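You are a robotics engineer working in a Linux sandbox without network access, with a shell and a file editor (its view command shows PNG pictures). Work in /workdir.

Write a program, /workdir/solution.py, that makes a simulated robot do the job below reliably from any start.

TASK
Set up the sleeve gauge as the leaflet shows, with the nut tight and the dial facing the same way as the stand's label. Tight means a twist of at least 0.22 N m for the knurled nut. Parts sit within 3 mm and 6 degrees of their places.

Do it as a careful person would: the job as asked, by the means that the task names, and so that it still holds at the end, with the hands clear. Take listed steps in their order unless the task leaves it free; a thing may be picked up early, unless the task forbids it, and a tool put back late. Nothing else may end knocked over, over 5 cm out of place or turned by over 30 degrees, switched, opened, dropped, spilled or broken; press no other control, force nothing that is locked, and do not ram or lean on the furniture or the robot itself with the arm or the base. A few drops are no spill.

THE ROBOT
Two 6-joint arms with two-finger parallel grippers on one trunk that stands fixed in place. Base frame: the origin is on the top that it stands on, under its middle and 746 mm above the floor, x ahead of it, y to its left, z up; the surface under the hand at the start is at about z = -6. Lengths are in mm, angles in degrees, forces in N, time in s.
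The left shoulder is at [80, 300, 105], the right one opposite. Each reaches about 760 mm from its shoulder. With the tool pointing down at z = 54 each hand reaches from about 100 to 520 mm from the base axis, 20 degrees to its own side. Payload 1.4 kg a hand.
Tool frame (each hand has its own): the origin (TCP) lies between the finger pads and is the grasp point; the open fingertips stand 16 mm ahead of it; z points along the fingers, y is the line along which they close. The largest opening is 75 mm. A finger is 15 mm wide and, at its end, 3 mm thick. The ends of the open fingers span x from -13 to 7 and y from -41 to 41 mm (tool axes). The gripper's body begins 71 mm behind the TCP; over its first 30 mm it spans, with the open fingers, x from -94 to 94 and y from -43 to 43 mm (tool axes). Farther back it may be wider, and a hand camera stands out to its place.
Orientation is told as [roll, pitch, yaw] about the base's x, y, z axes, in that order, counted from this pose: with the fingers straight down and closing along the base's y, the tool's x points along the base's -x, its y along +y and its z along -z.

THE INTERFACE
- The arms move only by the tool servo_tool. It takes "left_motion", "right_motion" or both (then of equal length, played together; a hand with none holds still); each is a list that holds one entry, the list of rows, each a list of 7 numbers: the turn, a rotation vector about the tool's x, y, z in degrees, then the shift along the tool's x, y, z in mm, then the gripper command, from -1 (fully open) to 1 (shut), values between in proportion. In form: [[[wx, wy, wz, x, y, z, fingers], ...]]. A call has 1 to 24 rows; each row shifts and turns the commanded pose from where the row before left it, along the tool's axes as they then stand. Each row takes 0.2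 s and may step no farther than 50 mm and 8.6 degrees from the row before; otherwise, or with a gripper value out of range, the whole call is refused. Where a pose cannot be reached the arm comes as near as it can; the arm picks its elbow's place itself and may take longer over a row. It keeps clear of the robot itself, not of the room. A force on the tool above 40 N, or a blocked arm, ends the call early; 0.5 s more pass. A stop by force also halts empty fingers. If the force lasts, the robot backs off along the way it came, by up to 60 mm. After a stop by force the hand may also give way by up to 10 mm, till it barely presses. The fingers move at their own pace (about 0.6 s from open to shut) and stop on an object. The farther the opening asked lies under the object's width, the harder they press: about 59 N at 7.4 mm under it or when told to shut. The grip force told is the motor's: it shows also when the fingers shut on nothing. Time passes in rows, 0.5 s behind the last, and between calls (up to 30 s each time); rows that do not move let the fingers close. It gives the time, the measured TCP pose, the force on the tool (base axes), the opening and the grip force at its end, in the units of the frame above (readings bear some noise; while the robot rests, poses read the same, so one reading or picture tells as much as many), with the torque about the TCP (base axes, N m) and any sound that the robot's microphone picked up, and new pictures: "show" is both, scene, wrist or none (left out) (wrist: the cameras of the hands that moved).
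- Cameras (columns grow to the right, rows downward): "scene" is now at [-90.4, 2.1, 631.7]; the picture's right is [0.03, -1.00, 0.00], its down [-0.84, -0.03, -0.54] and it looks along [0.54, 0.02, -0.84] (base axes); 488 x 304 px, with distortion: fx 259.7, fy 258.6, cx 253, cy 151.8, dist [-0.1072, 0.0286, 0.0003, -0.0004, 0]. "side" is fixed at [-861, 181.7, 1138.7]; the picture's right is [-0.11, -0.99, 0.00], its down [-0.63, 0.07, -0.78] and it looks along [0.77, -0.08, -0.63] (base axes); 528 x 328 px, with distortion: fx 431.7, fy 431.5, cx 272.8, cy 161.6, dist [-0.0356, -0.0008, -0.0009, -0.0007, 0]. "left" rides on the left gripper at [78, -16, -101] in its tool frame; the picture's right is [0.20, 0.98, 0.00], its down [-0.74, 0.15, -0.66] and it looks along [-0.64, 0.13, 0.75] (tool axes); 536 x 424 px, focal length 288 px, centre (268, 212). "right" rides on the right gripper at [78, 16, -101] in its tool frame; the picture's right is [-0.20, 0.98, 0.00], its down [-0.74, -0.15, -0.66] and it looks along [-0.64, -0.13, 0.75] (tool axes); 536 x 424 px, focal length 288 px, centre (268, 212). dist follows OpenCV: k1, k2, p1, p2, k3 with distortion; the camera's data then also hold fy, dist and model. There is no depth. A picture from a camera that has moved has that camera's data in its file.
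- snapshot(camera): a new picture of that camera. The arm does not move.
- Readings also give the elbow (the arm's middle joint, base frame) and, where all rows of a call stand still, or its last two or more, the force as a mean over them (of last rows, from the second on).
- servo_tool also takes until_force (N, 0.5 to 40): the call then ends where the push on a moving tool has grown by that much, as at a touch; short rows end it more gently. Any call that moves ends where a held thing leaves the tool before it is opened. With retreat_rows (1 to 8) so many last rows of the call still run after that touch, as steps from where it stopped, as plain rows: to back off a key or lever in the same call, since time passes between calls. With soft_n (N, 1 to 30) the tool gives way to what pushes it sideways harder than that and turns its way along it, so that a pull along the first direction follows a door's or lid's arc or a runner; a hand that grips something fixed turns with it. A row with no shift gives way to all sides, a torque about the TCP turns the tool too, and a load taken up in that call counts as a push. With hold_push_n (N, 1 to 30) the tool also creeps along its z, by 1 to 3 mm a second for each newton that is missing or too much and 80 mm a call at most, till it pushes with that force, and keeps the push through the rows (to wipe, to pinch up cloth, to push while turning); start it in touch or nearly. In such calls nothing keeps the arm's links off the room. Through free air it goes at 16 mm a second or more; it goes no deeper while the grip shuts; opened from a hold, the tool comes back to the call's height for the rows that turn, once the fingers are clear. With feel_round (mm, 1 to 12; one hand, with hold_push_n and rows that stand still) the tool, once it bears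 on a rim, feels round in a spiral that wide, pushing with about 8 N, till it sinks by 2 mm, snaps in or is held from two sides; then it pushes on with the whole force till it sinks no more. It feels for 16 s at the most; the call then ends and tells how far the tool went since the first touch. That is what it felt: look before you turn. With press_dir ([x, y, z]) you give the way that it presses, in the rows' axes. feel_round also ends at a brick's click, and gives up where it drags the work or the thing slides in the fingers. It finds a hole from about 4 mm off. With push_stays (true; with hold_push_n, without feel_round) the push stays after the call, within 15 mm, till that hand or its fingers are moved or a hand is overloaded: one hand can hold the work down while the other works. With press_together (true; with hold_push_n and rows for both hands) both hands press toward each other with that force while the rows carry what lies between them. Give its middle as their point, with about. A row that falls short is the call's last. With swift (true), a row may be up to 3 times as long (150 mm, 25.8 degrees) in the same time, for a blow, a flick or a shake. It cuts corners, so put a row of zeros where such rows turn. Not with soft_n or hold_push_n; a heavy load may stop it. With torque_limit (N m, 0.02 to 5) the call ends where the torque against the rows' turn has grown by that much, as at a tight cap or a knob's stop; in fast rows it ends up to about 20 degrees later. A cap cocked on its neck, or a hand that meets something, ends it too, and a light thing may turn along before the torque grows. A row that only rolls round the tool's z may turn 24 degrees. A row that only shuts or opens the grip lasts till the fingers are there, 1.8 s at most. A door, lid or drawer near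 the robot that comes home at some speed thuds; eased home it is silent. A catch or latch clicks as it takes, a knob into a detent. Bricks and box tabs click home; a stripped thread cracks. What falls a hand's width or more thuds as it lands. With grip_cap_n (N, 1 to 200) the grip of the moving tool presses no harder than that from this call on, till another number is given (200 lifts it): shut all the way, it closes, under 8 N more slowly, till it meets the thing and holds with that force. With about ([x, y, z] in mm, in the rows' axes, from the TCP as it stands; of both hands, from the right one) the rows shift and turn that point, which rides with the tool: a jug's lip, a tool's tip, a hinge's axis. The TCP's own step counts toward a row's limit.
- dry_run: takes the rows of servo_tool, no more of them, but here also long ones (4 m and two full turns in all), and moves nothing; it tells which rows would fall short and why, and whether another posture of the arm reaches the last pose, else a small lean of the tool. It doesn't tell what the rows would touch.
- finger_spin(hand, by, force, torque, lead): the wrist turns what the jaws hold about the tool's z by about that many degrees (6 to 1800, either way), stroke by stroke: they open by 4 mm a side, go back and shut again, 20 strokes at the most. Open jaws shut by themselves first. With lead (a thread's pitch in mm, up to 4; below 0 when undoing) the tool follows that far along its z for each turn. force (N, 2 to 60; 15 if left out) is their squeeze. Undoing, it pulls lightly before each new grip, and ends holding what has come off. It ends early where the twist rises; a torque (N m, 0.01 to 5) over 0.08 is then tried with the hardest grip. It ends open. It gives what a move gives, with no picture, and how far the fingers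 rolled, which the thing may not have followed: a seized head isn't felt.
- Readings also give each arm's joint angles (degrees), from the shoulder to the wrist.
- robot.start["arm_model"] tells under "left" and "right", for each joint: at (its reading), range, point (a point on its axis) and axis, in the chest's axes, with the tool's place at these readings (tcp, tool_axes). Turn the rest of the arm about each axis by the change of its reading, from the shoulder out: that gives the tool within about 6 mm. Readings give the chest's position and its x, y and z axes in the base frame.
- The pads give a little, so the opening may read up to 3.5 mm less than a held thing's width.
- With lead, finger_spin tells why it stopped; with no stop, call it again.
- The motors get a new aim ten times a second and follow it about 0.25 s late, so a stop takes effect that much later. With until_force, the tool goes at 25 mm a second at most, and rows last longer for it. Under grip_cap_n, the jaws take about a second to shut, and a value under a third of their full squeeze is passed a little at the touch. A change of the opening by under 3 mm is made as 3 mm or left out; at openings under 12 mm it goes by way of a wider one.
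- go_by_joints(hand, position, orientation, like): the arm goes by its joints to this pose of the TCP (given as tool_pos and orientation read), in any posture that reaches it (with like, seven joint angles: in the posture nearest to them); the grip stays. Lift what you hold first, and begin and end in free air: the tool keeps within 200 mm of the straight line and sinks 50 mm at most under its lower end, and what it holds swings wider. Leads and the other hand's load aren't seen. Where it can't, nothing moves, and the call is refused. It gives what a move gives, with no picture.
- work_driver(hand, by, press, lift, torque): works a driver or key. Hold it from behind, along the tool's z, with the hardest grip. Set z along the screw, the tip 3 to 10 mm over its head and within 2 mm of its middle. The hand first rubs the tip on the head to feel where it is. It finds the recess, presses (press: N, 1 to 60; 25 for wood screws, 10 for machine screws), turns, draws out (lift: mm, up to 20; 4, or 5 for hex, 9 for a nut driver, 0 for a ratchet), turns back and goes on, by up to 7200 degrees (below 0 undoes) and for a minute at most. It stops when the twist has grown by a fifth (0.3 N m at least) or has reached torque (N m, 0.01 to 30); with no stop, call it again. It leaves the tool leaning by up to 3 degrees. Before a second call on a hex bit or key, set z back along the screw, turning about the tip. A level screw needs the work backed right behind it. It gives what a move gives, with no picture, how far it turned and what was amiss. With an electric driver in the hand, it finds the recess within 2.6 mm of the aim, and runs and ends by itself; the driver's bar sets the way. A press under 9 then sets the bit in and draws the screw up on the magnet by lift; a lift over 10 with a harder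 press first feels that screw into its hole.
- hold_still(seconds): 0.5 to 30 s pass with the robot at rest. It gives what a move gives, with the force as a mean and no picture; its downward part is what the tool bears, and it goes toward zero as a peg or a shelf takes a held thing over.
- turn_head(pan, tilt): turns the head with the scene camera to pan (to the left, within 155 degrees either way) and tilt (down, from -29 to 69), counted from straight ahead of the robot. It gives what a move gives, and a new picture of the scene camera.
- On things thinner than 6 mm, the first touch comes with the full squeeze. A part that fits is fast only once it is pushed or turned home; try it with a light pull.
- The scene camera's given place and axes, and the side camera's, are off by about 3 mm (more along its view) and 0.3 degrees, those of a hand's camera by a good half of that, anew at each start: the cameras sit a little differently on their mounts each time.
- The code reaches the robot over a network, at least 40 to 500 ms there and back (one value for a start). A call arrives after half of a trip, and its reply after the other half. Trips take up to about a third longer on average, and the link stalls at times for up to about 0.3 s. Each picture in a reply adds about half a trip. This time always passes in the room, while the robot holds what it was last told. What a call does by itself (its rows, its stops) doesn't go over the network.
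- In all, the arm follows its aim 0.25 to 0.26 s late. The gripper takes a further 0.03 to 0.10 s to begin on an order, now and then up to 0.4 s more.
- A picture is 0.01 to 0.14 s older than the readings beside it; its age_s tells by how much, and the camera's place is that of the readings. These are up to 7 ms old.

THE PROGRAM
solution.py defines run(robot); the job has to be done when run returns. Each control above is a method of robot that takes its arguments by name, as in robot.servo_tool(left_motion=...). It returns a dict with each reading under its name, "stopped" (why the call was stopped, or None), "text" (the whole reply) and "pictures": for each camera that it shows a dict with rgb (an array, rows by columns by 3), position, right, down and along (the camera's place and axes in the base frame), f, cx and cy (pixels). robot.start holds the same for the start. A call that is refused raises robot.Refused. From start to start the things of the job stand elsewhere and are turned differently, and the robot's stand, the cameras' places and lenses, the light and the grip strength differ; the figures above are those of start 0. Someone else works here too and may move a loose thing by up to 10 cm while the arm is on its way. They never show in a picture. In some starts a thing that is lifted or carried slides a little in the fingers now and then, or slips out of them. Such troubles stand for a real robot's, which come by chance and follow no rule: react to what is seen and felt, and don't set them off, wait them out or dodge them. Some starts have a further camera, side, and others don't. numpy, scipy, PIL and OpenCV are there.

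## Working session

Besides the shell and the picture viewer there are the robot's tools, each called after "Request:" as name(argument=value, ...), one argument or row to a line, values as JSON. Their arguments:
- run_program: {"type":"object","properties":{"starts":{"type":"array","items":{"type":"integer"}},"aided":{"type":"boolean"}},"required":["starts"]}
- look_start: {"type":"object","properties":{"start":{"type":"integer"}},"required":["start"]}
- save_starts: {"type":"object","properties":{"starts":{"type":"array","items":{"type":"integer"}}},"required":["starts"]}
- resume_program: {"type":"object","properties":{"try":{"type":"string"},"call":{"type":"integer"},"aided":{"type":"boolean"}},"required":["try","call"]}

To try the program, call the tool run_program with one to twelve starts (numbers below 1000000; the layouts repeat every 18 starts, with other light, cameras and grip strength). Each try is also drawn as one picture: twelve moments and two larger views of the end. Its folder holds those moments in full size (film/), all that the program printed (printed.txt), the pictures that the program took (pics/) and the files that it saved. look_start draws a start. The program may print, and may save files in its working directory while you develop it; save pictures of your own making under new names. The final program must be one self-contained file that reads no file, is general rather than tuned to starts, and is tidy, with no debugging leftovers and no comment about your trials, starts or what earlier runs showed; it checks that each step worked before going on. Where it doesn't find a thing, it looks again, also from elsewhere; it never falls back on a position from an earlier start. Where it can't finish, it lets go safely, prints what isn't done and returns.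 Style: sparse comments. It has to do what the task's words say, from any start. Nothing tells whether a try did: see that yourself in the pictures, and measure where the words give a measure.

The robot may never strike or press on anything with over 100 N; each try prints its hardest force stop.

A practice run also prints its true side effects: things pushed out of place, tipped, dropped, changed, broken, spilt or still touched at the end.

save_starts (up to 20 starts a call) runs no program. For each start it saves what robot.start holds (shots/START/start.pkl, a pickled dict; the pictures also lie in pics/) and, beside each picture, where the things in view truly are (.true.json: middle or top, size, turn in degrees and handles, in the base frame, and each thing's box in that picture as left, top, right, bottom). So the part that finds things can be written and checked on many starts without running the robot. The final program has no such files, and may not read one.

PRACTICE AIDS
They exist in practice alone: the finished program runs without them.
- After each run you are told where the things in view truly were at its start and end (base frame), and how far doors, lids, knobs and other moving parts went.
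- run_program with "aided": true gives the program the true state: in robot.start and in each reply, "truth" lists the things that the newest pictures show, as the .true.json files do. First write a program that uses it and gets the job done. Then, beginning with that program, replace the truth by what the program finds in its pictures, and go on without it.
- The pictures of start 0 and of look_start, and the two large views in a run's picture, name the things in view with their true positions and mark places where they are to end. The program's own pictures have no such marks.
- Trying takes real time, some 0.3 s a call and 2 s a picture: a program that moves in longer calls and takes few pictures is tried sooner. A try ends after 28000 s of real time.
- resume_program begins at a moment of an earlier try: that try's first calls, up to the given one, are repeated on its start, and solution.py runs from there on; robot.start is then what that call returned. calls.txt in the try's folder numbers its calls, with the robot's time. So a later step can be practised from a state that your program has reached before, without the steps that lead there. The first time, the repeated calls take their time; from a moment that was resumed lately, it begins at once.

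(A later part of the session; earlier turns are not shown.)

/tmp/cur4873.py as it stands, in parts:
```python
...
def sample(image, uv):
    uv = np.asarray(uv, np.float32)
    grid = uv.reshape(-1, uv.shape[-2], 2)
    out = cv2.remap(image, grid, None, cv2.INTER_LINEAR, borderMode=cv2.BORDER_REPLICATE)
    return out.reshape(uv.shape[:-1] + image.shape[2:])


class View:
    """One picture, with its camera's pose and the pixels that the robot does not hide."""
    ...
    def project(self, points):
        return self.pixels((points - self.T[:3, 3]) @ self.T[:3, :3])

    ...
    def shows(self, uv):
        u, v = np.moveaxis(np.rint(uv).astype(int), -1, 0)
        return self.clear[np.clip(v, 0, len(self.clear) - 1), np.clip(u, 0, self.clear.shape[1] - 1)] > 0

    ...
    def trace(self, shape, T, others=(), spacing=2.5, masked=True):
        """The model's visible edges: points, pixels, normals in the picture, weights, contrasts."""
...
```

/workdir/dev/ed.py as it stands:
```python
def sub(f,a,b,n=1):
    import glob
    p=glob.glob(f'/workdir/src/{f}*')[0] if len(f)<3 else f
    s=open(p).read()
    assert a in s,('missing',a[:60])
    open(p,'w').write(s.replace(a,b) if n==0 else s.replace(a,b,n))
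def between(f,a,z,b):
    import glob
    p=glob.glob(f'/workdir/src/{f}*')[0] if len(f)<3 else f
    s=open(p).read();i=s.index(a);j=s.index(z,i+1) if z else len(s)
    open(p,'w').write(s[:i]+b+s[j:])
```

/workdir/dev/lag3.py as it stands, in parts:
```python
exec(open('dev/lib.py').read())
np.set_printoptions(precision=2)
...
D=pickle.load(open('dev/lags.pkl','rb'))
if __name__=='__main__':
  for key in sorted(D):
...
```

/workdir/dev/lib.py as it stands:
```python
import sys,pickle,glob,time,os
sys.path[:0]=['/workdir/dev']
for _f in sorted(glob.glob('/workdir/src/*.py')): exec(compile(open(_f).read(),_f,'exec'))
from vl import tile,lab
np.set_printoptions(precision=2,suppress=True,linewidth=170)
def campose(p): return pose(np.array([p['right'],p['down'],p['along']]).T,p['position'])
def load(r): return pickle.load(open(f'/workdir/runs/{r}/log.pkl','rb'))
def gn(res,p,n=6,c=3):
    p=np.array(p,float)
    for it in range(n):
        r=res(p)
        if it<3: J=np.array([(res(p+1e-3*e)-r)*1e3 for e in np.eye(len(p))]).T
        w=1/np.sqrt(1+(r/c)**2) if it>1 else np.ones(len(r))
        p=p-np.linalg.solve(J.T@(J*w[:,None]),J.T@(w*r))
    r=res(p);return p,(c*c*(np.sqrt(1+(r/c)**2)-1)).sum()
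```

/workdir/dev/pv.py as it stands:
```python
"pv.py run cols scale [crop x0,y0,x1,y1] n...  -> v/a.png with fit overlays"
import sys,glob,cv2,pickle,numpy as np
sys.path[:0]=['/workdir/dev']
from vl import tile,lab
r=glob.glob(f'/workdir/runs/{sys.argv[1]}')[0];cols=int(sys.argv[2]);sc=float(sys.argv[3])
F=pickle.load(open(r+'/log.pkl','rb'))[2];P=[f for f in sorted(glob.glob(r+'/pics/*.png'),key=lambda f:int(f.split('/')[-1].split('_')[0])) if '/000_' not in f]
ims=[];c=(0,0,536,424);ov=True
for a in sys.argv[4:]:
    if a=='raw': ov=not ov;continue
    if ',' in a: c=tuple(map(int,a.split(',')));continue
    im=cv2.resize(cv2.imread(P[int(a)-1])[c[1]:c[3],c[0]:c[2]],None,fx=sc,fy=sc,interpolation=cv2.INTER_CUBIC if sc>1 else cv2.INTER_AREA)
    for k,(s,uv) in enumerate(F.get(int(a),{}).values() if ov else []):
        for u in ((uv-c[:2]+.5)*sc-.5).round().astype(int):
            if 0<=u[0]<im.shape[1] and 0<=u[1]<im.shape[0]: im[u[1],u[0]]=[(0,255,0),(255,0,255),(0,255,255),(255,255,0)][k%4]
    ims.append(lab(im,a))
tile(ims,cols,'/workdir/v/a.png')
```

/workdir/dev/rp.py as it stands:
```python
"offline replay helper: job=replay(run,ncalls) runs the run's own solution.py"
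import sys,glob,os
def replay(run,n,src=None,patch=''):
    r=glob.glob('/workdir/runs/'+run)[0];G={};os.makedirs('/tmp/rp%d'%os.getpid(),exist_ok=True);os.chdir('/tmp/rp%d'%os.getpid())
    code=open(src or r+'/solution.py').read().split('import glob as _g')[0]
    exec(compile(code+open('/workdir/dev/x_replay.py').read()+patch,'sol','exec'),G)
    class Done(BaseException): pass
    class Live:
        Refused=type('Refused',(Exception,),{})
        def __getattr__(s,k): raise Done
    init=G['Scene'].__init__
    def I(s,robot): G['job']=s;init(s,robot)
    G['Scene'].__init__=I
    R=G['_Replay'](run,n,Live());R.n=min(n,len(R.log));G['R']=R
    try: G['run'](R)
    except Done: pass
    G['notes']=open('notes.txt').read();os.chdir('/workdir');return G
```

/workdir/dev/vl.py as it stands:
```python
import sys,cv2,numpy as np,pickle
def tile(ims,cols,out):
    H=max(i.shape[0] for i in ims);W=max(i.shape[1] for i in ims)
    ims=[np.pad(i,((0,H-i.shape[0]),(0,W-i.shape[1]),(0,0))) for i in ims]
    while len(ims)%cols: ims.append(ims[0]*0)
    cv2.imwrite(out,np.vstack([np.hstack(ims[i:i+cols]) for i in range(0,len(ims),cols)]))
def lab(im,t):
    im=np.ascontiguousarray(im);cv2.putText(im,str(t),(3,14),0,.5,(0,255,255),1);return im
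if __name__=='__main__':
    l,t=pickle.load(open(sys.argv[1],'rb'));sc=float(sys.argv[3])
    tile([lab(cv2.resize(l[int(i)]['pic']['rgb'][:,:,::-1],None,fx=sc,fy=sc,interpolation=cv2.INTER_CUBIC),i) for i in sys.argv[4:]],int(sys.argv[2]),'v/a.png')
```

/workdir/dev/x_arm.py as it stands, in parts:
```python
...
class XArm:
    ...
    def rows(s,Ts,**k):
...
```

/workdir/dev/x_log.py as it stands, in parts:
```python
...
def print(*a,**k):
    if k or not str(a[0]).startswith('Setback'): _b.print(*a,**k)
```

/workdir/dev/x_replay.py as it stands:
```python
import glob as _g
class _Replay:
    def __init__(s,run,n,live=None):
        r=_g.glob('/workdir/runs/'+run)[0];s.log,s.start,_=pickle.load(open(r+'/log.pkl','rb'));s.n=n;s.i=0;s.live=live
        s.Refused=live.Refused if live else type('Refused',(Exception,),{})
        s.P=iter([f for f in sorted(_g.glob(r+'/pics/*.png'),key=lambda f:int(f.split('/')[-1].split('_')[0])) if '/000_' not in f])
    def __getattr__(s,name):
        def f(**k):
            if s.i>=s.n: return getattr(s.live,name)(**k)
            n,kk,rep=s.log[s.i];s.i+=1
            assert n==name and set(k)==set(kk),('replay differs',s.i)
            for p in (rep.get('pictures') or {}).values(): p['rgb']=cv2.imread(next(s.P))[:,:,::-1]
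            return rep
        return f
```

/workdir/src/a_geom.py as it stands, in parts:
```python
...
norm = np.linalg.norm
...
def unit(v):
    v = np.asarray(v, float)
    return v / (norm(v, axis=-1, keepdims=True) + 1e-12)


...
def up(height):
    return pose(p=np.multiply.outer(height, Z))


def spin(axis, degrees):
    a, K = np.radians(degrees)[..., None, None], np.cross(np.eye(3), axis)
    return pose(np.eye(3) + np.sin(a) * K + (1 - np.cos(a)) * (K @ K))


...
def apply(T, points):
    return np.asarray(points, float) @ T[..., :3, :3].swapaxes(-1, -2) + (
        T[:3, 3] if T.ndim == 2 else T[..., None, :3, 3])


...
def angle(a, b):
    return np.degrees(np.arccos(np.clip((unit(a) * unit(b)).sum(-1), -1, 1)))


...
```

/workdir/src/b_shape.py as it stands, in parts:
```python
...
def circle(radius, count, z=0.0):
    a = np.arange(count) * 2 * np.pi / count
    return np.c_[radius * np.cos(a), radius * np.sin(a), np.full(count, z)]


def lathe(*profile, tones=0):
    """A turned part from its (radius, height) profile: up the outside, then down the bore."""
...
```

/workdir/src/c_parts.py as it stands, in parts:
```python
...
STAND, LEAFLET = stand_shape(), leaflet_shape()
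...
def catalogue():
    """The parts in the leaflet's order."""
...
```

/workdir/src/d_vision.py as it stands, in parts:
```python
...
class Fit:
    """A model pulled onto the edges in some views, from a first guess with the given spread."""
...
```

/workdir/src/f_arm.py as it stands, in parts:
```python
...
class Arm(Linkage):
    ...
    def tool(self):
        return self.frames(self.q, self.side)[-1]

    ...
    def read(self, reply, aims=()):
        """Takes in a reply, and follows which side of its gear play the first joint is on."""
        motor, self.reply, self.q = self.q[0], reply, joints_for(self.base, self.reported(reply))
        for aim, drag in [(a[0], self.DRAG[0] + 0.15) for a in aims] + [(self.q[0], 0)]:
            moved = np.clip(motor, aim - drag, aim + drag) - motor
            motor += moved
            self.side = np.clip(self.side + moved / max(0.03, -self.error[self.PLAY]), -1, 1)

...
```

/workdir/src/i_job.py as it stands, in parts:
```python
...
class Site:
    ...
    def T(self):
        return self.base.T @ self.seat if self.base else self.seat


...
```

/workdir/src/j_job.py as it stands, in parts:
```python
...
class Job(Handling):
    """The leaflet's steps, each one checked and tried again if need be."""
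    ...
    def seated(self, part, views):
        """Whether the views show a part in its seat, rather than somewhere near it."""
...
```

```bash
cd /workdir && cat src/d_vision.py; cat > /tmp/r2.py <<'E'
import sys,resource;sys.path.insert(0,'dev')
from rp import *
for n in (1,49,51,120):
    G=replay('023_start15',n);del G;print(n,resource.getrusage(0).ru_maxrss//1024)
    import gc;gc.collect()
E
OMP_NUM_THREADS=1 python /tmp/r2.py
```

```text
# ------------------------------------------------------------------ vision

def camera_pose(picture):
    axes = np.array([picture['right'], picture['down'], picture['along']], float).T
    u, _, vt = np.linalg.svd(axes)
    return pose(u @ vt, picture['position'])


def sample(image, uv):
    uv = np.asarray(uv, np.float32)
    grid = uv.reshape(-1, uv.shape[-2], 2)
    out = cv2.remap(image, grid, None, cv2.INTER_LINEAR, borderMode=cv2.BORDER_REPLICATE)
    return out.reshape(uv.shape[:-1] + image.shape[2:])


class View:
    """One picture, with its camera's pose and the pixels that the robot does not hide."""

    def __init__(self, picture):
        self.rgb = np.asarray(picture['rgb'], np.float32)
        self.T = camera_pose(picture)
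        self.f = np.array([picture['f'], picture.get('fy', picture['f'])], float)
        self.centre = np.array([picture['cx'], picture['cy']], float) - 0.5
        self.dist = np.array(picture.get('dist', np.zeros(5)), float)
        r, g, b = np.moveaxis(16 * np.sqrt(self.rgb + 8), 2, 0)
        channels = [((r + 2 * g + b) / 4, 0.6), (1.3 * (r - g), 0.9), (1.3 * ((r + g) / 2 - b), 0.9)]
        tone = np.dstack([cv2.GaussianBlur(c, (0, 0), blur) for c, blur in channels])
        self.du = cv2.Scharr(tone, -1, 1, 0, scale=1 / 32)
        self.dv = cv2.Scharr(tone, -1, 0, 1, scale=1 / 32)
        self.grain = float(np.median(np.sqrt((self.du ** 2 + self.dv ** 2).sum(2))))
        self.clear = np.zeros(self.rgb.shape[:2], np.uint8)
        self.clear[3:-3, 3:-3] = 1

    def response(self):
        """For eight directions, how strong an edge runs near each pixel, less the clutter round it."""
        uu, vv, uv = (cv2.GaussianBlur((a * b).sum(2), (0, 0), 0.7) for a, b in
                      ((self.du, self.du), (self.dv, self.dv), (self.du, self.dv)))
        maps = []
        for a in np.radians(every(45)):
            bias = (uu - vv) * float(np.cos(a)) + 2 * uv * float(np.sin(a))
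            power = (np.sqrt(abs(uu + vv + bias) / 2) - 1.5 * np.sqrt(abs(uu + vv - bias) / 2) - 0.5).clip(0)
            maps.append(cv2.blur(cv2.dilate(power / (power + 2.5) * self.clear, np.ones((3, 3))), (3, 3)))
        clutter = cv2.blur(np.mean(maps, 0), (21, 21))
        return (100 * (maps - clutter) * self.clear).astype(np.int8).reshape(8, -1)

    def pixels(self, local):
        xy = local[..., :2] / np.maximum(local[..., 2:], 5)
        r2 = np.minimum((xy * xy).sum(-1, keepdims=True), 3)
        return xy * (1 + self.dist[0] * r2 + self.dist[1] * r2 * r2) * self.f + self.centre

    def project(self, points):
        return self.pixels((points - self.T[:3, 3]) @ self.T[:3, :3])

    def ground(self, uv, z):
        """Where the rays through these pixels meet the level z."""
        xy = seen = (np.asarray(uv, float) - self.centre) / self.f
        for _ in range(6 * bool(self.dist.any())):
            r2 = (xy * xy).sum(-1, keepdims=True)
            xy = seen / (1 + self.dist[0] * r2 + self.dist[1] * r2 * r2)
        ray = xy @ self.T[:3, :2].T + self.T[:3, 2]
        return self.T[:3, 3] + ray * (z - self.T[2, 3]) / np.minimum(ray[..., 2:], -0.02)

    def shows(self, uv):
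        u, v = np.moveaxis(np.rint(uv).astype(int), -1, 0)
        return self.clear[np.clip(v, 0, len(self.clear) - 1), np.clip(u, 0, self.clear.shape[1] - 1)] > 0

    def cover(self, solids, margin=4):
        """Marks convex solids, given in camera axes, as hiding what is behind them."""
        for solid in solids:
            if (solid[:, 2] > 10).sum() > 2:
                uv = np.clip(self.pixels(solid[solid[:, 2] > 10]), -3000, 3000)
                hull = cv2.convexHull(np.rint(uv).astype(np.int32))
                cv2.fillConvexPoly(self.clear, hull, 0)
                cv2.polylines(self.clear, [hull], True, 0, 2 * margin)

    def trace(self, shape, T, others=(), spacing=2.5, masked=True):
        """The model's visible edges: points, pixels, normals in the picture, weights, contrasts."""
        eye = self.T[:3, 3]
        points, tangents, weight, contrast = shape.visible(apply(inv(T), eye))
        world = apply(T, points)
        uv = self.project(world)
        along = self.project(apply(T, points + 0.5 * tangents)) - uv
        normals = unit(np.c_[-along[:, 1], along[:, 0]])
        keep = self.shows(uv) if masked else np.ones(len(uv), bool)
        for other, at in others:
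            keep[keep] = ~other.hides(apply(inv(at), world[keep]), apply(inv(at), eye), 0.7)
        keep = np.flatnonzero(keep)
        keep = keep[np.argsort(-weight[keep], kind='stable')]
        keep = keep[np.unique(np.floor(uv[keep] / spacing) @ [1, 4096], return_index=True)[1]]
        return points[keep], uv[keep], normals[keep], weight[keep], contrast[keep]

    def edges_near(self, uv, normals, contrast, reach):
        """Offsets and strengths (0 to 1) of the picture's edges along each normal."""
        s = np.arange(-reach - 0.7, reach + 1, 0.7)
        line = uv[:, None] + normals[:, None] * s[:, None]
        side = np.c_[-normals[:, 1], normals[:, 0]][:, None]
        du, dv = (sum(sample(d, line + k * side) for k in (-1.2, 0, 1.2)) / 3 for d in (self.du, self.dv))
        nu, nv = normals.T[:, :, None, None]
        rise = du * nu + dv * nv
        across = norm(rise, axis=2) * (rise[..., 0] * contrast[:, None] >= 0)
        askew = norm(dv * nu - du * nv, axis=2)
        a, b, c = across[:, :-2], across[:, 1:-1], across[:, 2:]
        offset = s[1:-1] + 0.35 * (a - c) / np.minimum(a - 2 * b + c, -1e-6)
        power = np.maximum(b - 1.2 * askew[:, 1:-1] - 0.5 * self.grain, 0)
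        strength = power / (power + 2.5 + self.grain) * ((b >= a) & (b > c) & self.shows(line[:, 1:-1]))
        strength *= (b / (ndimage.maximum_filter1d(b, 9, axis=1) + 1e-6)) ** 2
        best = np.argsort(-strength, 1)[:, :4]
        return np.take_along_axis(offset, best, 1).clip(-99, 99), np.take_along_axis(strength, best, 1)


def outline_match(views, shape, T, offsets):
    """How well the model's edges lie on the pictures' edges, for each shift of the pose T."""
    found, shown, whole = 0, 0, 1
    for view in views:
        _, uv, normals, weight, _ = view.trace(shape, T, spacing=5, masked=False)
        moves = view.project(T[:3, 3] + offsets) - view.project(T[:3, 3])
        u, v = np.moveaxis(np.rint(uv + moves[:, None]).astype(int), 2, 0)
        pixel = np.ravel_multi_index((v, u), view.clear.shape, 'clip')
        found = found + view.response[np.rint(heading(normals) / 22.5).astype(int) % 8, pixel] @ weight / 100
        shown, whole = shown + view.clear.ravel()[pixel] @ weight, max(whole, weight.sum())
    return found / np.maximum(shown, 0.6 * whole)


def search(views, shape, poses, radius, step=3.0, count=3, level=True):
    """The best few of these poses, each shifted by up to radius."""
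    line = np.arange(-(radius // step), radius // step + 1) * step
    offsets = np.array(list(itertools.product(line, line, [0] if level else line)))
    scores = np.array([outline_match(views, shape, T, offsets) for T in poses])
    found = []
    for i in np.argsort(-scores.max(1)):
        T = pose(p=offsets[scores[i].argmax()]) @ poses[i]
        if len(found) < count and all(norm(gap(T, other)) > 16 for _, other in found):
            found.append((scores[i].max(), T))
    return found


class Fit:
    """A model pulled onto the edges in some views, from a first guess with the given spread."""

    def __init__(self, views, shape, guess, spread, others=(), reach=8):
        spread = np.asarray(spread, float)
        prior = np.diag(spread ** -2.0) if spread.ndim == 1 else np.linalg.inv(spread)
        self.T, self.size = guess, norm(shape.edges[:, :3], axis=1).max()
        self.score, self.count, self.information = 0.0, 0, np.zeros((6, 6))
        width = reach / 2
        while True:
            traces = [(view, *view.trace(shape, self.T, others)) for view in views]
            traces = [(*t, *t[0].edges_near(t[2], t[3], t[5], 2 * width + 1.5)) for t in traces if len(t[1]) > 3]
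            if not traces:
                return
            for _ in range(4):
                pull = self.weigh(traces, width)
                step = np.linalg.solve(self.information + prior, pull - prior @ gap(guess, self.T))
                self.T = nudge(self.T, step)
            if width <= 0.8:
                break
            width = max(0.8, width * 0.55)
        self.weigh(traces, 1.0)

    def doubt(self, view):
        """Covariance of the pose; a model that is a hair off in size is far off in range."""
        ray = np.r_[0, 0, 0, (self.T - view.T)[:3, 3] * 0.4 / self.size]
        return 2 * inv(self.information + np.eye(6) * 1e-4) + np.outer(ray, ray)

    def blend(self, view, expected, covariance):
        """The likeliest pose, given an expected one."""
        return nudge(expected, covariance @ np.linalg.solve(covariance + self.doubt(view), gap(expected, self.T)))

    def weigh(self, traces, width):
        self.information, pull, found, total, self.count = np.zeros((6, 6)), np.zeros(6), 0.0, 0.0, 0
        for view, points, uv, normals, weight, _, offsets, strengths in traces:
            world = apply(self.T, points)
            now = view.project(world)
            slope = np.stack([((view.project(world + 0.1 * a) - now) * normals).sum(1) * 10 for a in (X, Y, Z)], 1)
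            jacobian = np.c_[np.radians(np.cross(world - self.T[:3, 3], slope)), slope]
            miss = offsets - ((now - uv) * normals).sum(1, keepdims=True)
            match = strengths * np.exp(-0.5 * (miss / width) ** 2)
            share = weight[:, None] * match / (match.sum(1, keepdims=True) + 0.25)
            self.information += jacobian.T @ (jacobian * share.sum(1, keepdims=True))
            pull += jacobian.T @ (share * miss).sum(1)
            found, total = found + weight @ match.max(1), total + weight.sum()
            self.count += len(points)
        self.score = found / total
        return pull
1 311
49 389
51 509
120 570
```

```bash
cd /workdir; dev/n 023_start5 | grep -E "seated nut|askew nut" | head -5 | cut -c1-110; dev/n 023_start9 | grep -E "seated sleeve" | cut -c1-110; dev/n 023_start16 | sed -n '/== spacer/,$p' | grep -v "sight stand" | head -22 | cut -c1-120; python dev/pv.py 023_start16 4 1 130,110,400,400 41 42 43 44
```

```text
[432/74] askew nut [393.5 -56.6 82.3] [-1 -0.1 0.3] 0.19779328464140408 (np.float64(0.11231633844899655), np.f
[740/86] seated nut 0.31 n252 [-1.1 -1.2 -1.6 -0.] 0.56 [0.3 -2 2.1 0.2 -0.1 -5.2]
[750/89] askew nut [323.8 22.8 98.7] [0 0 1.] 0.5737063995452599 (np.float64(0.6060901478811802), np.float64(0
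[777/91] seated nut 0.30 n252 [0 0.4 1.3 -0.] 0.56 [2.2 -1.4 2.7 0 0.1 -5.5]
[787/94] askew nut [323.5 22.8 100.1] [0 0 1.] 0.5666423661235934 (np.float64(0.6061295970343522), np.float64(
[175/36] seated sleeve 0.42 n297 [0.3 -0.1 0.1 -0.2] 0.54 [7.2 0.8 0.4 -0.1 0.2 0.4]
[243/46] seated sleeve 0.49 n225 [0.7 -0.2 0.3 -0.] 0.50 [-2.2 0 0.6 -0.2 0.3 -0.3]
[714/87] seated sleeve 0.38 n142 [4.1 -0.5 2.9 -0.] 0.43 [0.4 -3.6 3.8 -0.1 2.9 1.4]
[718/89] seated sleeve 0.45 n166 [4.4 -1 2.7 0.] 0.43 [-2 7.1 3.1 -5.8 1.6 2.4]
[722/91] seated sleeve 0.45 n168 [4.3 -1 2.6 0.] 0.45 [-1.9 7.5 2.9 -6.5 1.6 3.4]
[169/36] == spacer
[175/38] plan spacer left grasp 10 site 1 cost 5.4 pick 0.2 put 1.3
[183/39] sight spacer 0.71 n149 [-0.2 -0.1 0 0.8 -0.8 1.] 
[185/40] sight spacer 0.70 n155 [-0.2 -0.2 0.1 0 -0.6 0.5] 
[187/40] grasp miss [0.2 0.4 -0.2 -0.3 -0.2 -0.5] tilt 12.0
[188/40] width 33.1
[192/41] hold spacer 0.61 n117 [0.2 0.3 0 0.5 -0.1 -1.2]
[192/41] off [0.8 0.2 0.2 -0.2 6.1 1.1]
[199/42] hold spacer 0.64 n119 [0.2 0.1 0 0.6 -0.1 -0.9]
[199/42] off [0.3 -0.5 0 -0.9 0.6 2.5]
[216/42] lowered spacer 43.7 [-0.8 -0.8 43.7] tilt 12.0
[216/42] BLOCKED
[218/43] hold spacer 0.33 n91 [-0.2 -1.7 0 -1 -0.2 -0.2]
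[218/43] off [4 0.8 -2.2 0.2 0.4 -43.4]
[225/44] hold spacer 0.32 n86 [0 -1.1 0 0.1 -0.1 0.4] SLID 0.38 [-0.4 -2.5 -0.1 2.6 -0.5 -4.6]
[225/44] off [6.3 0.1 -2.2 0 -0.7 -35.9]
[236/44] lowered spacer 44.3 [-1.2 -2.9 44.3] tilt 16.0
[236/44] BLOCKED
[238/45] hold spacer 0.38 n96 [-0.3 -1.3 -0.1 -0.5 0 0.7]
[238/45] off [3.8 1 -1.8 -1.1 -0.8 -39.9]
[245/46] hold spacer 0.40 n92 [-0.3 -0.6 -0.1 -0.4 0 0.6]
[245/46] off [4.2 0.9 -1.8 -1.2 -0.7 -35.8]
```

View /workdir/v/a.png

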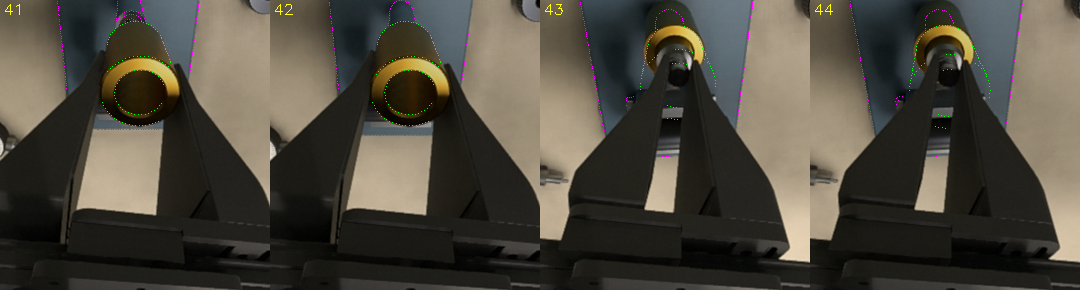

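```bash
cd /workdir && cat > dev/sv.py <<'E'
"sv.py RUN: replays and saves the views of all seated() calls -> dev/seat/RUN.pkl"
import sys,os;sys.path.insert(0,'dev')
from rp import *
os.makedirs('dev/seat',exist_ok=True)
patch='''
_S=[]
_o=Job.seated
def _s(self,part,views):
    _S.append((part.name,[(v.n,v.rgb.astype(np.uint8),v.T.copy(),v.clear,v.f,v.centre) for v in views],{t.name:t.T for t in self.things}))
    return _o(self,part,views)
Job.seated=_s
'''
for r in sys.argv[1:]:
    r,n=(r+':900').split(':')[:2]
    G=replay(r,int(n),patch=patch);G['pickle'].dump(G['_S'],open(f'dev/seat/{r}.pkl','wb'));print(r,len(G['_S']))
E
export OMP_NUM_THREADS=1; (python dev/sv.py 023_start5:790 023_start8 023_start10 022_start13 >/tmp/a.txt 2>&1 &  python dev/sv.py 023_start9:725 023_start11 023_start15 022_start7 >/tmp/b.txt 2>&1; wait); grep -h start /tmp/a.txt /tmp/b.txt
```

```text
023_start5 8
023_start8 10
023_start10 10
022_start13 10
023_start9 12
023_start11 11
023_start15 10
022_start7 10
```

```bash
cd /workdir && cat > dev/sv2.py <<'E'
exec(open('dev/lib.py').read())
P={p.name:p for p in catalogue()};SH={n:p.shape for n,p in P.items()};SH['stand']=STAND
def mk(v):
    n,rgb,T,clear,f,c=v;w=View(dict(rgb=rgb,right=X,down=Y,along=Z,position=0*X,f=f[0],cx=c[0]+.5,cy=c[1]+.5));w.T=T;w.clear=clear;w.n=n;return w
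def cases(name,first=True):
    for f in sorted(glob.glob('dev/seat/*.pkl')):
        S=[s for s in pickle.load(open(f,'rb')) if s[0]==name]
        for s in (S[:1] if first is True else S[-1:] if first=='last' else S):
            yield f[9:-4].replace('_start','.'),[mk(v) for v in s[1]],s[2]['stand'],[(SH[k],T) for k,T in s[2].items() if k in SH and k!=name and T is not None]
def crop(v,c,r,curves,size=250,gamma=.55):
    u=v.project(c);k=size/2/(r*v.f[0]/((c-v.T[:3,3])@v.T[:3,2]));M=np.array([[k,0,size/2-k*u[0]],[0,k,size/2-k*u[1]]])
    im=cv2.warpAffine((255*(v.rgb/255)**gamma).astype(np.uint8)[:,:,::-1].copy(),M,(size,size),flags=cv2.INTER_CUBIC)
    for uv,col in curves:
        for p in uv@M[:,:2].T+M[:,2]: cv2.circle(im,tuple(np.rint(p).astype(int)),1,col,-1)
    return im
if __name__=='__main__':
    name=sys.argv[1];p=P[name];rows=[]
    for r,V,S,O in list(cases(name,'last' if len(sys.argv)>2 else True))[-5:]:
        T=S@p.seat;ims=[crop(v,T[:3,3],p.radius*1.5,[(v.trace(p.shape,T,O,4)[1],(0,255,0))]) for v in V];cv2.putText(ims[0],r,(3,14),0,.5,(0,255,255));rows.append(np.vstack(ims))
    cv2.imwrite('v/a.png',np.hstack(rows))
E
OMP_NUM_THREADS=1 python dev/sv2.py nut
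```

```text
(no output)
```

View /workdir/v/a.png

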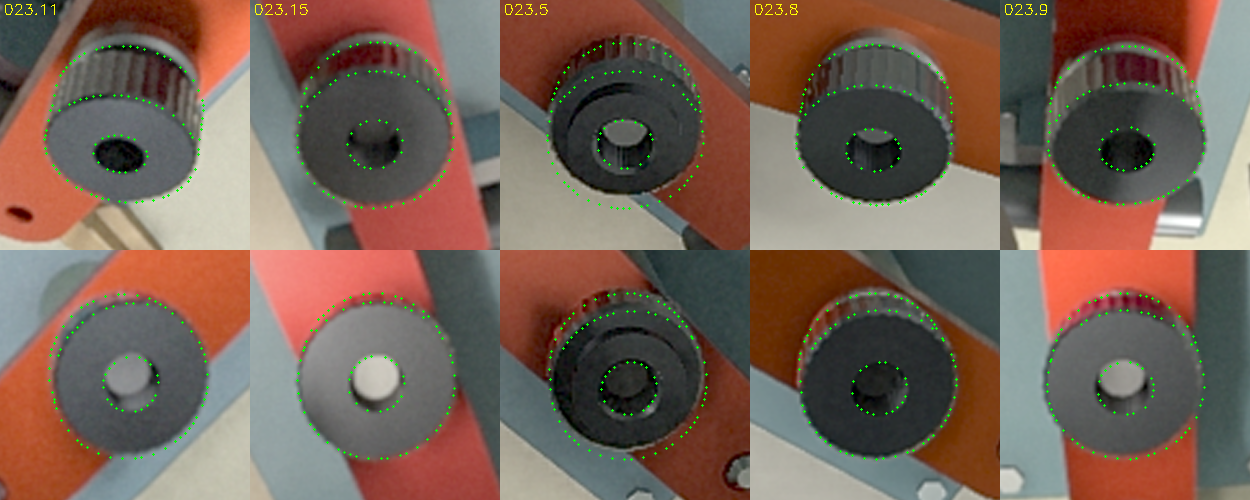

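```bash
cd /workdir && python - <<'E'
import sys;sys.path.insert(0,'dev')
from ed import *
sub('dev/sv.py',"Job.seated=_s\n","""Job.seated=_s
def _keep(tag,self,part,views,T):
    _S.append((tag+part.name,[(v.n,v.rgb.astype(np.uint8),v.T.copy(),v.clear,v.f,v.centre) for v in views],{**{t.name:t.T for t in self.things},part.name:T}))
_o2,_o3,_o4=Job.sight,Job.check_hold,Job.find
def _s2(self,view,thing,*a):
    T=_o2(self,view,thing,*a)
    if thing is not self.stand and T is not None: _keep('sight ',self,thing,[view],T)
    return T
def _s3(self,arm,view): _o3(self,arm,view);_keep('hold ',self,arm.load,[view],arm.tool@arm.hold)
def _s4(self,part): _o4(self,part);_keep('find ',self,part,self.views[-2:],part.T)
Job.sight,Job.check_hold,Job.find=_s2,_s3,_s4
""")
E
export OMP_NUM_THREADS=1; (python dev/sv.py 023_start5:745 023_start8 023_start10 022_start13 022_start11 >/tmp/a.txt 2>&1 &  python dev/sv.py 023_start9:725 023_start11 023_start15 022_start7 022_start6 >/tmp/b.txt 2>&1; wait)
cat > dev/sv3.py <<'E'
__name__='x';exec(open('dev/sv2.py').read())
def obs(name,tags=('find','sight','hold')):
    for f in sorted(glob.glob('dev/seat/*.pkl')):
        for s in pickle.load(open(f,'rb')):
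            if s[0] in [t+' '+name for t in tags]:
                for v in s[1]: yield f[9:-4].replace('_start','.'),s[0][0],mk(v),s[2][name],[(SH[k],T) for k,T in s[2].items() if k in SH and k!=name and T is not None]
if len(sys.argv)>2:
    name=sys.argv[1];p=P[name];ims=[]
    for r,tag,v,T,O in obs(name):
        if r in sys.argv[2:]:
            im=crop(v,T[:3,3],p.radius*1.3,[],140,.45);cv2.putText(im,f'{r[4:]} {tag}{v.n}',(3,12),0,.4,(0,255,255));ims.append(im)
    ims=ims[:36];ims+=[ims[0]*0]*(-len(ims)%9)
    cv2.imwrite('v/a.png',np.vstack([np.hstack(ims[i:i+9]) for i in range(0,len(ims),9)]))
E
python dev/sv3.py dial 023.8 023.10; cp v/a.png /tmp/d.png; python dev/sv3.py nut 022.11 023.5; python -c "
import cv2,numpy as np
cv2.imwrite('/workdir/v/a.png',np.vstack([cv2.imread('/workdir/v/a.png'),cv2.imread('/tmp/d.png')[-280:]]))"
```

```text
bash:  6493 Killed                     python dev/sv.py 023_start9:725 023_start11 023_start15 022_start7 022_start6 > /tmp/b.txt 2>&1
```

View /workdir/v/a.png

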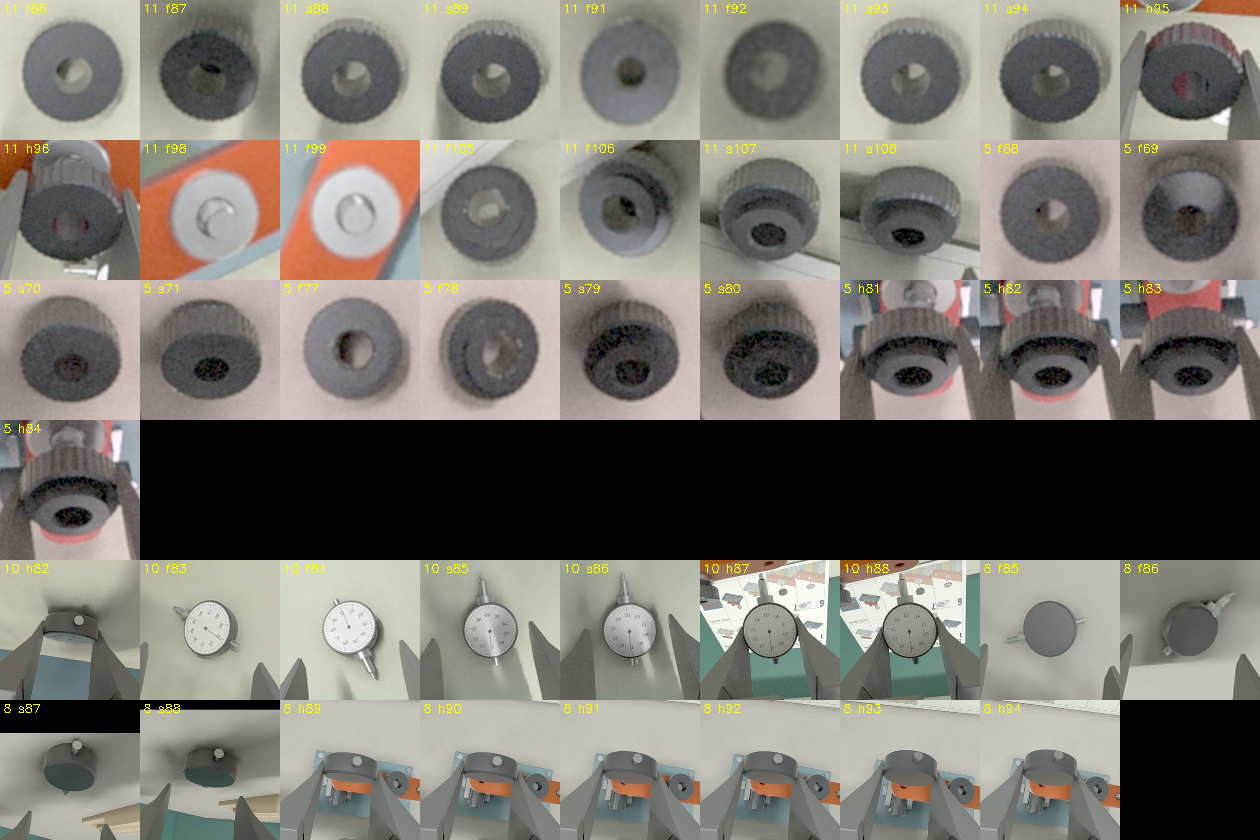

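```bash
cd /workdir && export OMP_NUM_THREADS=1; for r in 022_start7 022_start6; do python dev/sv.py $r >/dev/null 2>&1 & done; wait; cat > dev/sv4.py <<'E'
exec(open('dev/sv3.py').read())
p=P['nut'];last=None
for r,tag,v,T,O in obs('nut'):
    if T[2,2]<0: T=T@spin(X,180)
    s=[max(Fit([v],p.shape,up(h)@T@F,[.5,.5,.5,3,3,3],O,6).score for h in (-3,0,3)) for F in (np.eye(4),spin(X,180))]
    if r!=last: print('\n',r,end=' ');last=r
    print(f'{tag}{v.n}:{100*(s[0]-s[1]):.0f}',end=' ')
p=P['dial'];last=None
for r,tag,v,T,O in obs('dial',('find','sight')):
    c=unit(v.T[:3,3]-T[:3,3])@T[:3,2];uv=v.project(apply(T,circle(11,12)+Z*9*np.sign(c)))
    b=np.median(sample(np.log(v.rgb[...,1]+10),uv))-np.percentile(np.log(v.rgb[...,1]+10)[v.clear>0],70)
    if r!=last: print('\n',r,end=' ');last=r
    print(f'{tag}{v.n}({10*c:.0f}){b:.2f}',end=' ')
E
python dev/sv4.py
```

```text
 022.11 f86:19 f87:17 s88:22 s89:20 f91:19 f92:18 s93:22 s94:19 h95:29 h96:23 f98:18 f99:24 f105:15 f106:7 s107:4 s108:4 
 022.13 f63:22 f64:23 s65:19 s66:21 h67:22 h68:21 
 022.6 f72:23 f73:17 s74:20 s75:17 h76:27 h77:29 
 022.7 f75:15 f76:22 s77:24 s78:24 h79:23 h80:22 
 023.10 f63:28 f64:24 s65:17 s66:23 h67:32 h68:30 
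 023.11 f65:17 f66:25 s67:17 s68:24 h69:27 h70:29 
 023.15 f63:21 f64:23 s65:18 s66:19 h67:26 h68:28 
 023.5 f68:20 f69:18 s70:18 s71:16 f77:25 f78:13 s79:9 s80:6 h81:5 h82:3 h83:5 h84:5 
 023.8 f70:23 f71:18 s72:19 s73:16 f75:-12 f76:-6 s77:-23 s78:-20 h79:28 h80:21 
 023.9 f63:24 f64:19 s65:23 s66:24 h67:30 h68:28 
 022.13 f88(-4)-0.83 f89(-4)-0.84 s90(-1)-0.53 s91(-1)-0.48 f94(1)-0.29 f95(2)-0.28 s96(1)-0.22 s97(1)-0.21 
 022.6 f82(10)0.19 f83(9)-0.28 s84(8)0.11 s85(7)-0.11 f87(9)-0.14 f88(9)0.08 s89(8)0.09 s90(7)-0.22 
 022.7 f85(10)0.14 f86(9)0.31 s87(10)0.10 s88(10)-0.03 
 023.10 f73(10)0.16 f74(9)-0.74 s75(9)0.13 s76(9)0.13 f78(10)-0.16 f79(9)0.22 s80(6)-0.02 s81(5)-0.29 f83(9)0.19 f84(9)0.19 s85(10)-0.28 s86(10)-0.11 
 023.11 f77(10)-0.27 f78(9)0.29 s79(10)0.35 s80(10)0.32 f82(10)0.36 f83(9)0.38 s84(10)-0.43 s85(10)-0.69 
 023.15 f73(10)0.30 f74(9)0.27 s75(9)0.17 s76(9)0.18 f78(10)-0.03 f79(9)0.23 s80(10)0.17 s81(10)0.17 
 023.8 f85(10)-0.93 f86(9)-1.32 s87(6)-1.65 s88(4)-1.55 
 023.9 f73(10)0.25 f74(9)-0.27 s75(8)0.23 s76(7)0.16 f78(9)0.23 f79(9)-0.60 s80(6)-0.54 s81(4)-0.65 
```

```bash
cd /workdir && sed -n '/^def lathe/,/^def prism/p' src/b_shape.py | head -32; cat > dev/sv5.py <<'E'
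exec(open('dev/sv3.py').read())
# tune nut dims on upright and flipped views
D=[(r,tag,v,T if T[2,2]>0 else T@spin(X,180),O) for r,tag,v,T,O in obs('nut') if abs(T[2,2])>.9 and (r,v.n) not in (('022.11',98),('022.11',99))]
flip=lambda r,v:(r=='022.11' and v.n>100) or (r=='023.5' and v.n>74)
def nut(b0=6.25,hub=11,z0=-4.8,R=17.65,top=8.5,b1=6.25,bot=-9): return lathe((b0,bot),(hub,bot),(hub,z0),(R,z0),(R,top),(b1,top))
def sc(shape,d,F,hs=(-3,0,3)): return max(Fit([d[2]],shape,up(h)@d[3]@F,[.5,.5,.5,3,3,3],d[4],6).score for h in hs)
if len(sys.argv)==2:
  Fl=[d for d in D if flip(d[0],d[2])];Up=[d for d in D if not flip(d[0],d[2])][::3]
  for k,vals,S,F in (('b0',(5.5,6.25,7,7.7),Fl,spin(X,180)),('hub',(10.3,11,11.7,12.4,13),Fl,spin(X,180)),('bot',(-10,-9,-8),Fl,spin(X,180)),('z0',(-6,-5.4,-4.8,-4.2,-3.6),Up,np.eye(4)),('b1',(5.4,5.8,6.25,6.7),Up,np.eye(4))):
    print(k,[(x,round(float(np.mean([sc(nut(**{k:x}),d,F) for d in S])),3)) for x in vals])
E
OMP_NUM_THREADS=1 python dev/sv5.py t
```

```text
def lathe(*profile, tones=0):
    """A turned part from its (radius, height) profile: up the outside, then down the bore."""
    P = np.array(profile, float)
    step = np.roll(P, -1, 0) - P
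    normals, tones = unit(np.c_[step[:, 1], -step[:, 0]]), np.broadcast_to(tones, len(P))
    edges, solids = [], []
    for k in np.flatnonzero(P[:, 0]):
        (r, z), (dr, dz), before, n = P[k], step[k], normals[k - 1], normals[k]
        for u in circle(1, max(12, round(r * 4.2))):
            edges.append(np.r_[u * r + Z * z, -u[1], u[0], 0, u * before[0] + Z * before[1],
                               u * n[0] + Z * n[1], 0.6, 1, tones[k - 1], tones[k]])
        if dz > 0:
            solids.append(np.vstack([circle(r, 20, z), circle(r + dr, 20, z + dz)]))
        if dz > 1.4:
            ring = circle(1, 96)
            for i in range(0, 96, 2):
                edges += edge(ring[i] * r + Z * z, ring[i] * (r + dr) + Z * (z + dz),
                              ring[i + 1] * n[0] + Z * n[1], ring[i - 1] * n[0] + Z * n[1], 0, tones[k])
    return Shape(edges, solids)


def tube(bore, radius, z0, z1, tones=0):
    return lathe((bore, z0), (radius, z0), (radius, z1), (bore, z1), tones=tones)


def hole(x, radius, z0, z1):
    edges = tube(radius, radius + 1, z0, z1).edges
    return Shape(edges[norm(edges[:, :2], axis=1) < radius + 0.5], []).moved(shift(x, 0, 0))


def prism(outline, z0, z1, pieces=None):
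b0 [(5.5, 0.385), (6.25, 0.4), (7, 0.408), (7.7, 0.391)]
hub [(10.3, 0.395), (11, 0.4), (11.7, 0.414), (12.4, 0.443), (13, 0.473)]
bot [(-10, 0.389), (-9, 0.4), (-8, 0.402)]
z0 [(-6, 0.594), (-5.4, 0.605), (-4.8, 0.61), (-4.2, 0.614), (-3.6, 0.608)]
b1 [(5.4, 0.575), (5.8, 0.592), (6.25, 0.61), (6.7, 0.603)]
```

```bash
cd /workdir && cat > dev/sv6.py <<'E'
exec(open('dev/sv5.py').read())
Fl=[d for d in D if flip(d[0],d[2])]
print([(h,round(float(np.mean([sc(nut(7,h,-4.4,b1=6.4),d,spin(X,180)) for d in Fl])),3)) for h in (12.7,13,13.4,13.8,14.3)])
def shaped(hw,bw):
    s=nut(6.9,13.2,-4.4,b1=6.4,bot=-8.7);r=norm(s.edges[:,:2],axis=1)
    s.edges[abs(r-13.2)<.5,12:14]*=hw;s.edges[r<8,12:14]*=bw;return s
for hw,bw in ((1,1),(.3,1),(.3,3),(0.05,3)):
    s=shaped(hw,bw);m=np.array([(sc(s,d,np.eye(4)),sc(s,d,spin(X,180)),flip(d[0],d[2]),angle(d[2].T[:3,3]-d[3][:3,3],Z)) for d in D]);df=100*(m[:,0]-m[:,1]);ob=m[:,3]>22
    print(hw,bw,'flipped',[f'{x:.0f}@{a:.0f}' for x,a in zip(df[m[:,2]>0],m[m[:,2]>0,3])],'upright oblique',np.percentile(df[(m[:,2]==0)&ob],[0,10,50]).round())
E
OMP_NUM_THREADS=1 python dev/sv6.py | tr -d "',"
```

```text
[(12.7 0.466) (13 0.479) (13.4 0.486) (13.8 0.473) (14.3 0.443)]
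1 1 flipped [14@16 1@24 -5@46 -3@56 22@1 13@24 6@39 -0@44 -14@51 -14@52 -9@52 -14@52] upright oblique [15. 17. 23.]
0.3 1 flipped [3@16 -4@24 -8@46 -4@56 9@1 3@24 -1@39 -2@44 -15@51 -14@52 -12@52 -16@52] upright oblique [ 6.  8. 14.]
0.3 3 flipped [-3@16 -16@24 -18@46 -14@56 7@1 -5@24 -9@39 -8@44 -19@51 -16@52 -16@52 -11@52] upright oblique [ 5. 11. 19.]
0.05 3 flipped [-7@16 -18@24 -20@46 -17@56 2@1 -8@24 -11@39 -9@44 -21@51 -17@52 -18@52 -13@52] upright oblique [ 2.  7. 16.]
```

```bash
cd /workdir && cat > dev/sv7.py <<'E'
exec(open('dev/sv3.py').read())
p=P['dial'];last=None
for r,tag,v,T,O in obs('dial',('find','sight','hold')):
    c=unit(v.T[:3,3]-T[:3,3])@T[:3,2]
    if abs(c)<.3: continue
    pts=np.vstack([circle(q,30) for q in (12,15,18,21)])+Z*9*np.sign(c);uv=v.project(apply(T,pts));uv=uv[v.shows(uv)]
    g=np.log(cv2.GaussianBlur(v.rgb.mean(2),(0,0),.7)+25);bh=cv2.morphologyEx(g,cv2.MORPH_BLACKHAT,np.ones((7,7)))
    if r!=last: print('\n',r,end=' ');last=r
    print(f'{tag}({10*c:.0f}){100*np.percentile(sample(bh,uv),85):.0f}',end=' ')
E
OMP_NUM_THREADS=1 python dev/sv7.py
```

```text
 022.13 f(-4)3 f(-4)4 
 022.6 f(10)12 f(9)15 s(8)10 s(7)9 f(9)10 f(9)9 s(8)11 s(7)9 h(7)9 h(7)9 
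 022.7 f(10)17 f(9)5 s(10)11 s(10)9 h(10)8 h(10)8 
 023.10 f(10)9 f(9)13 s(9)11 s(9)9 h(8)8 f(10)12 f(9)12 s(6)9 s(5)10 f(9)13 f(9)9 s(10)10 s(10)8 h(10)10 h(10)8 
 023.11 f(10)8 f(9)9 s(10)10 s(10)5 h(10)6 f(10)4 f(9)10 s(10)10 s(10)4 h(10)7 h(10)7 
 023.15 f(10)12 f(9)11 s(9)10 s(9)8 h(8)8 f(10)10 f(9)12 s(10)7 s(10)10 h(10)8 h(10)9 
 023.8 f(10)1 f(9)2 s(6)2 s(4)2 h(3)1 h(3)1 h(4)1 
 023.9 f(10)9 f(9)9 s(8)11 s(7)9 h(7)10 f(9)9 f(9)11 s(6)10 s(4)8 
```

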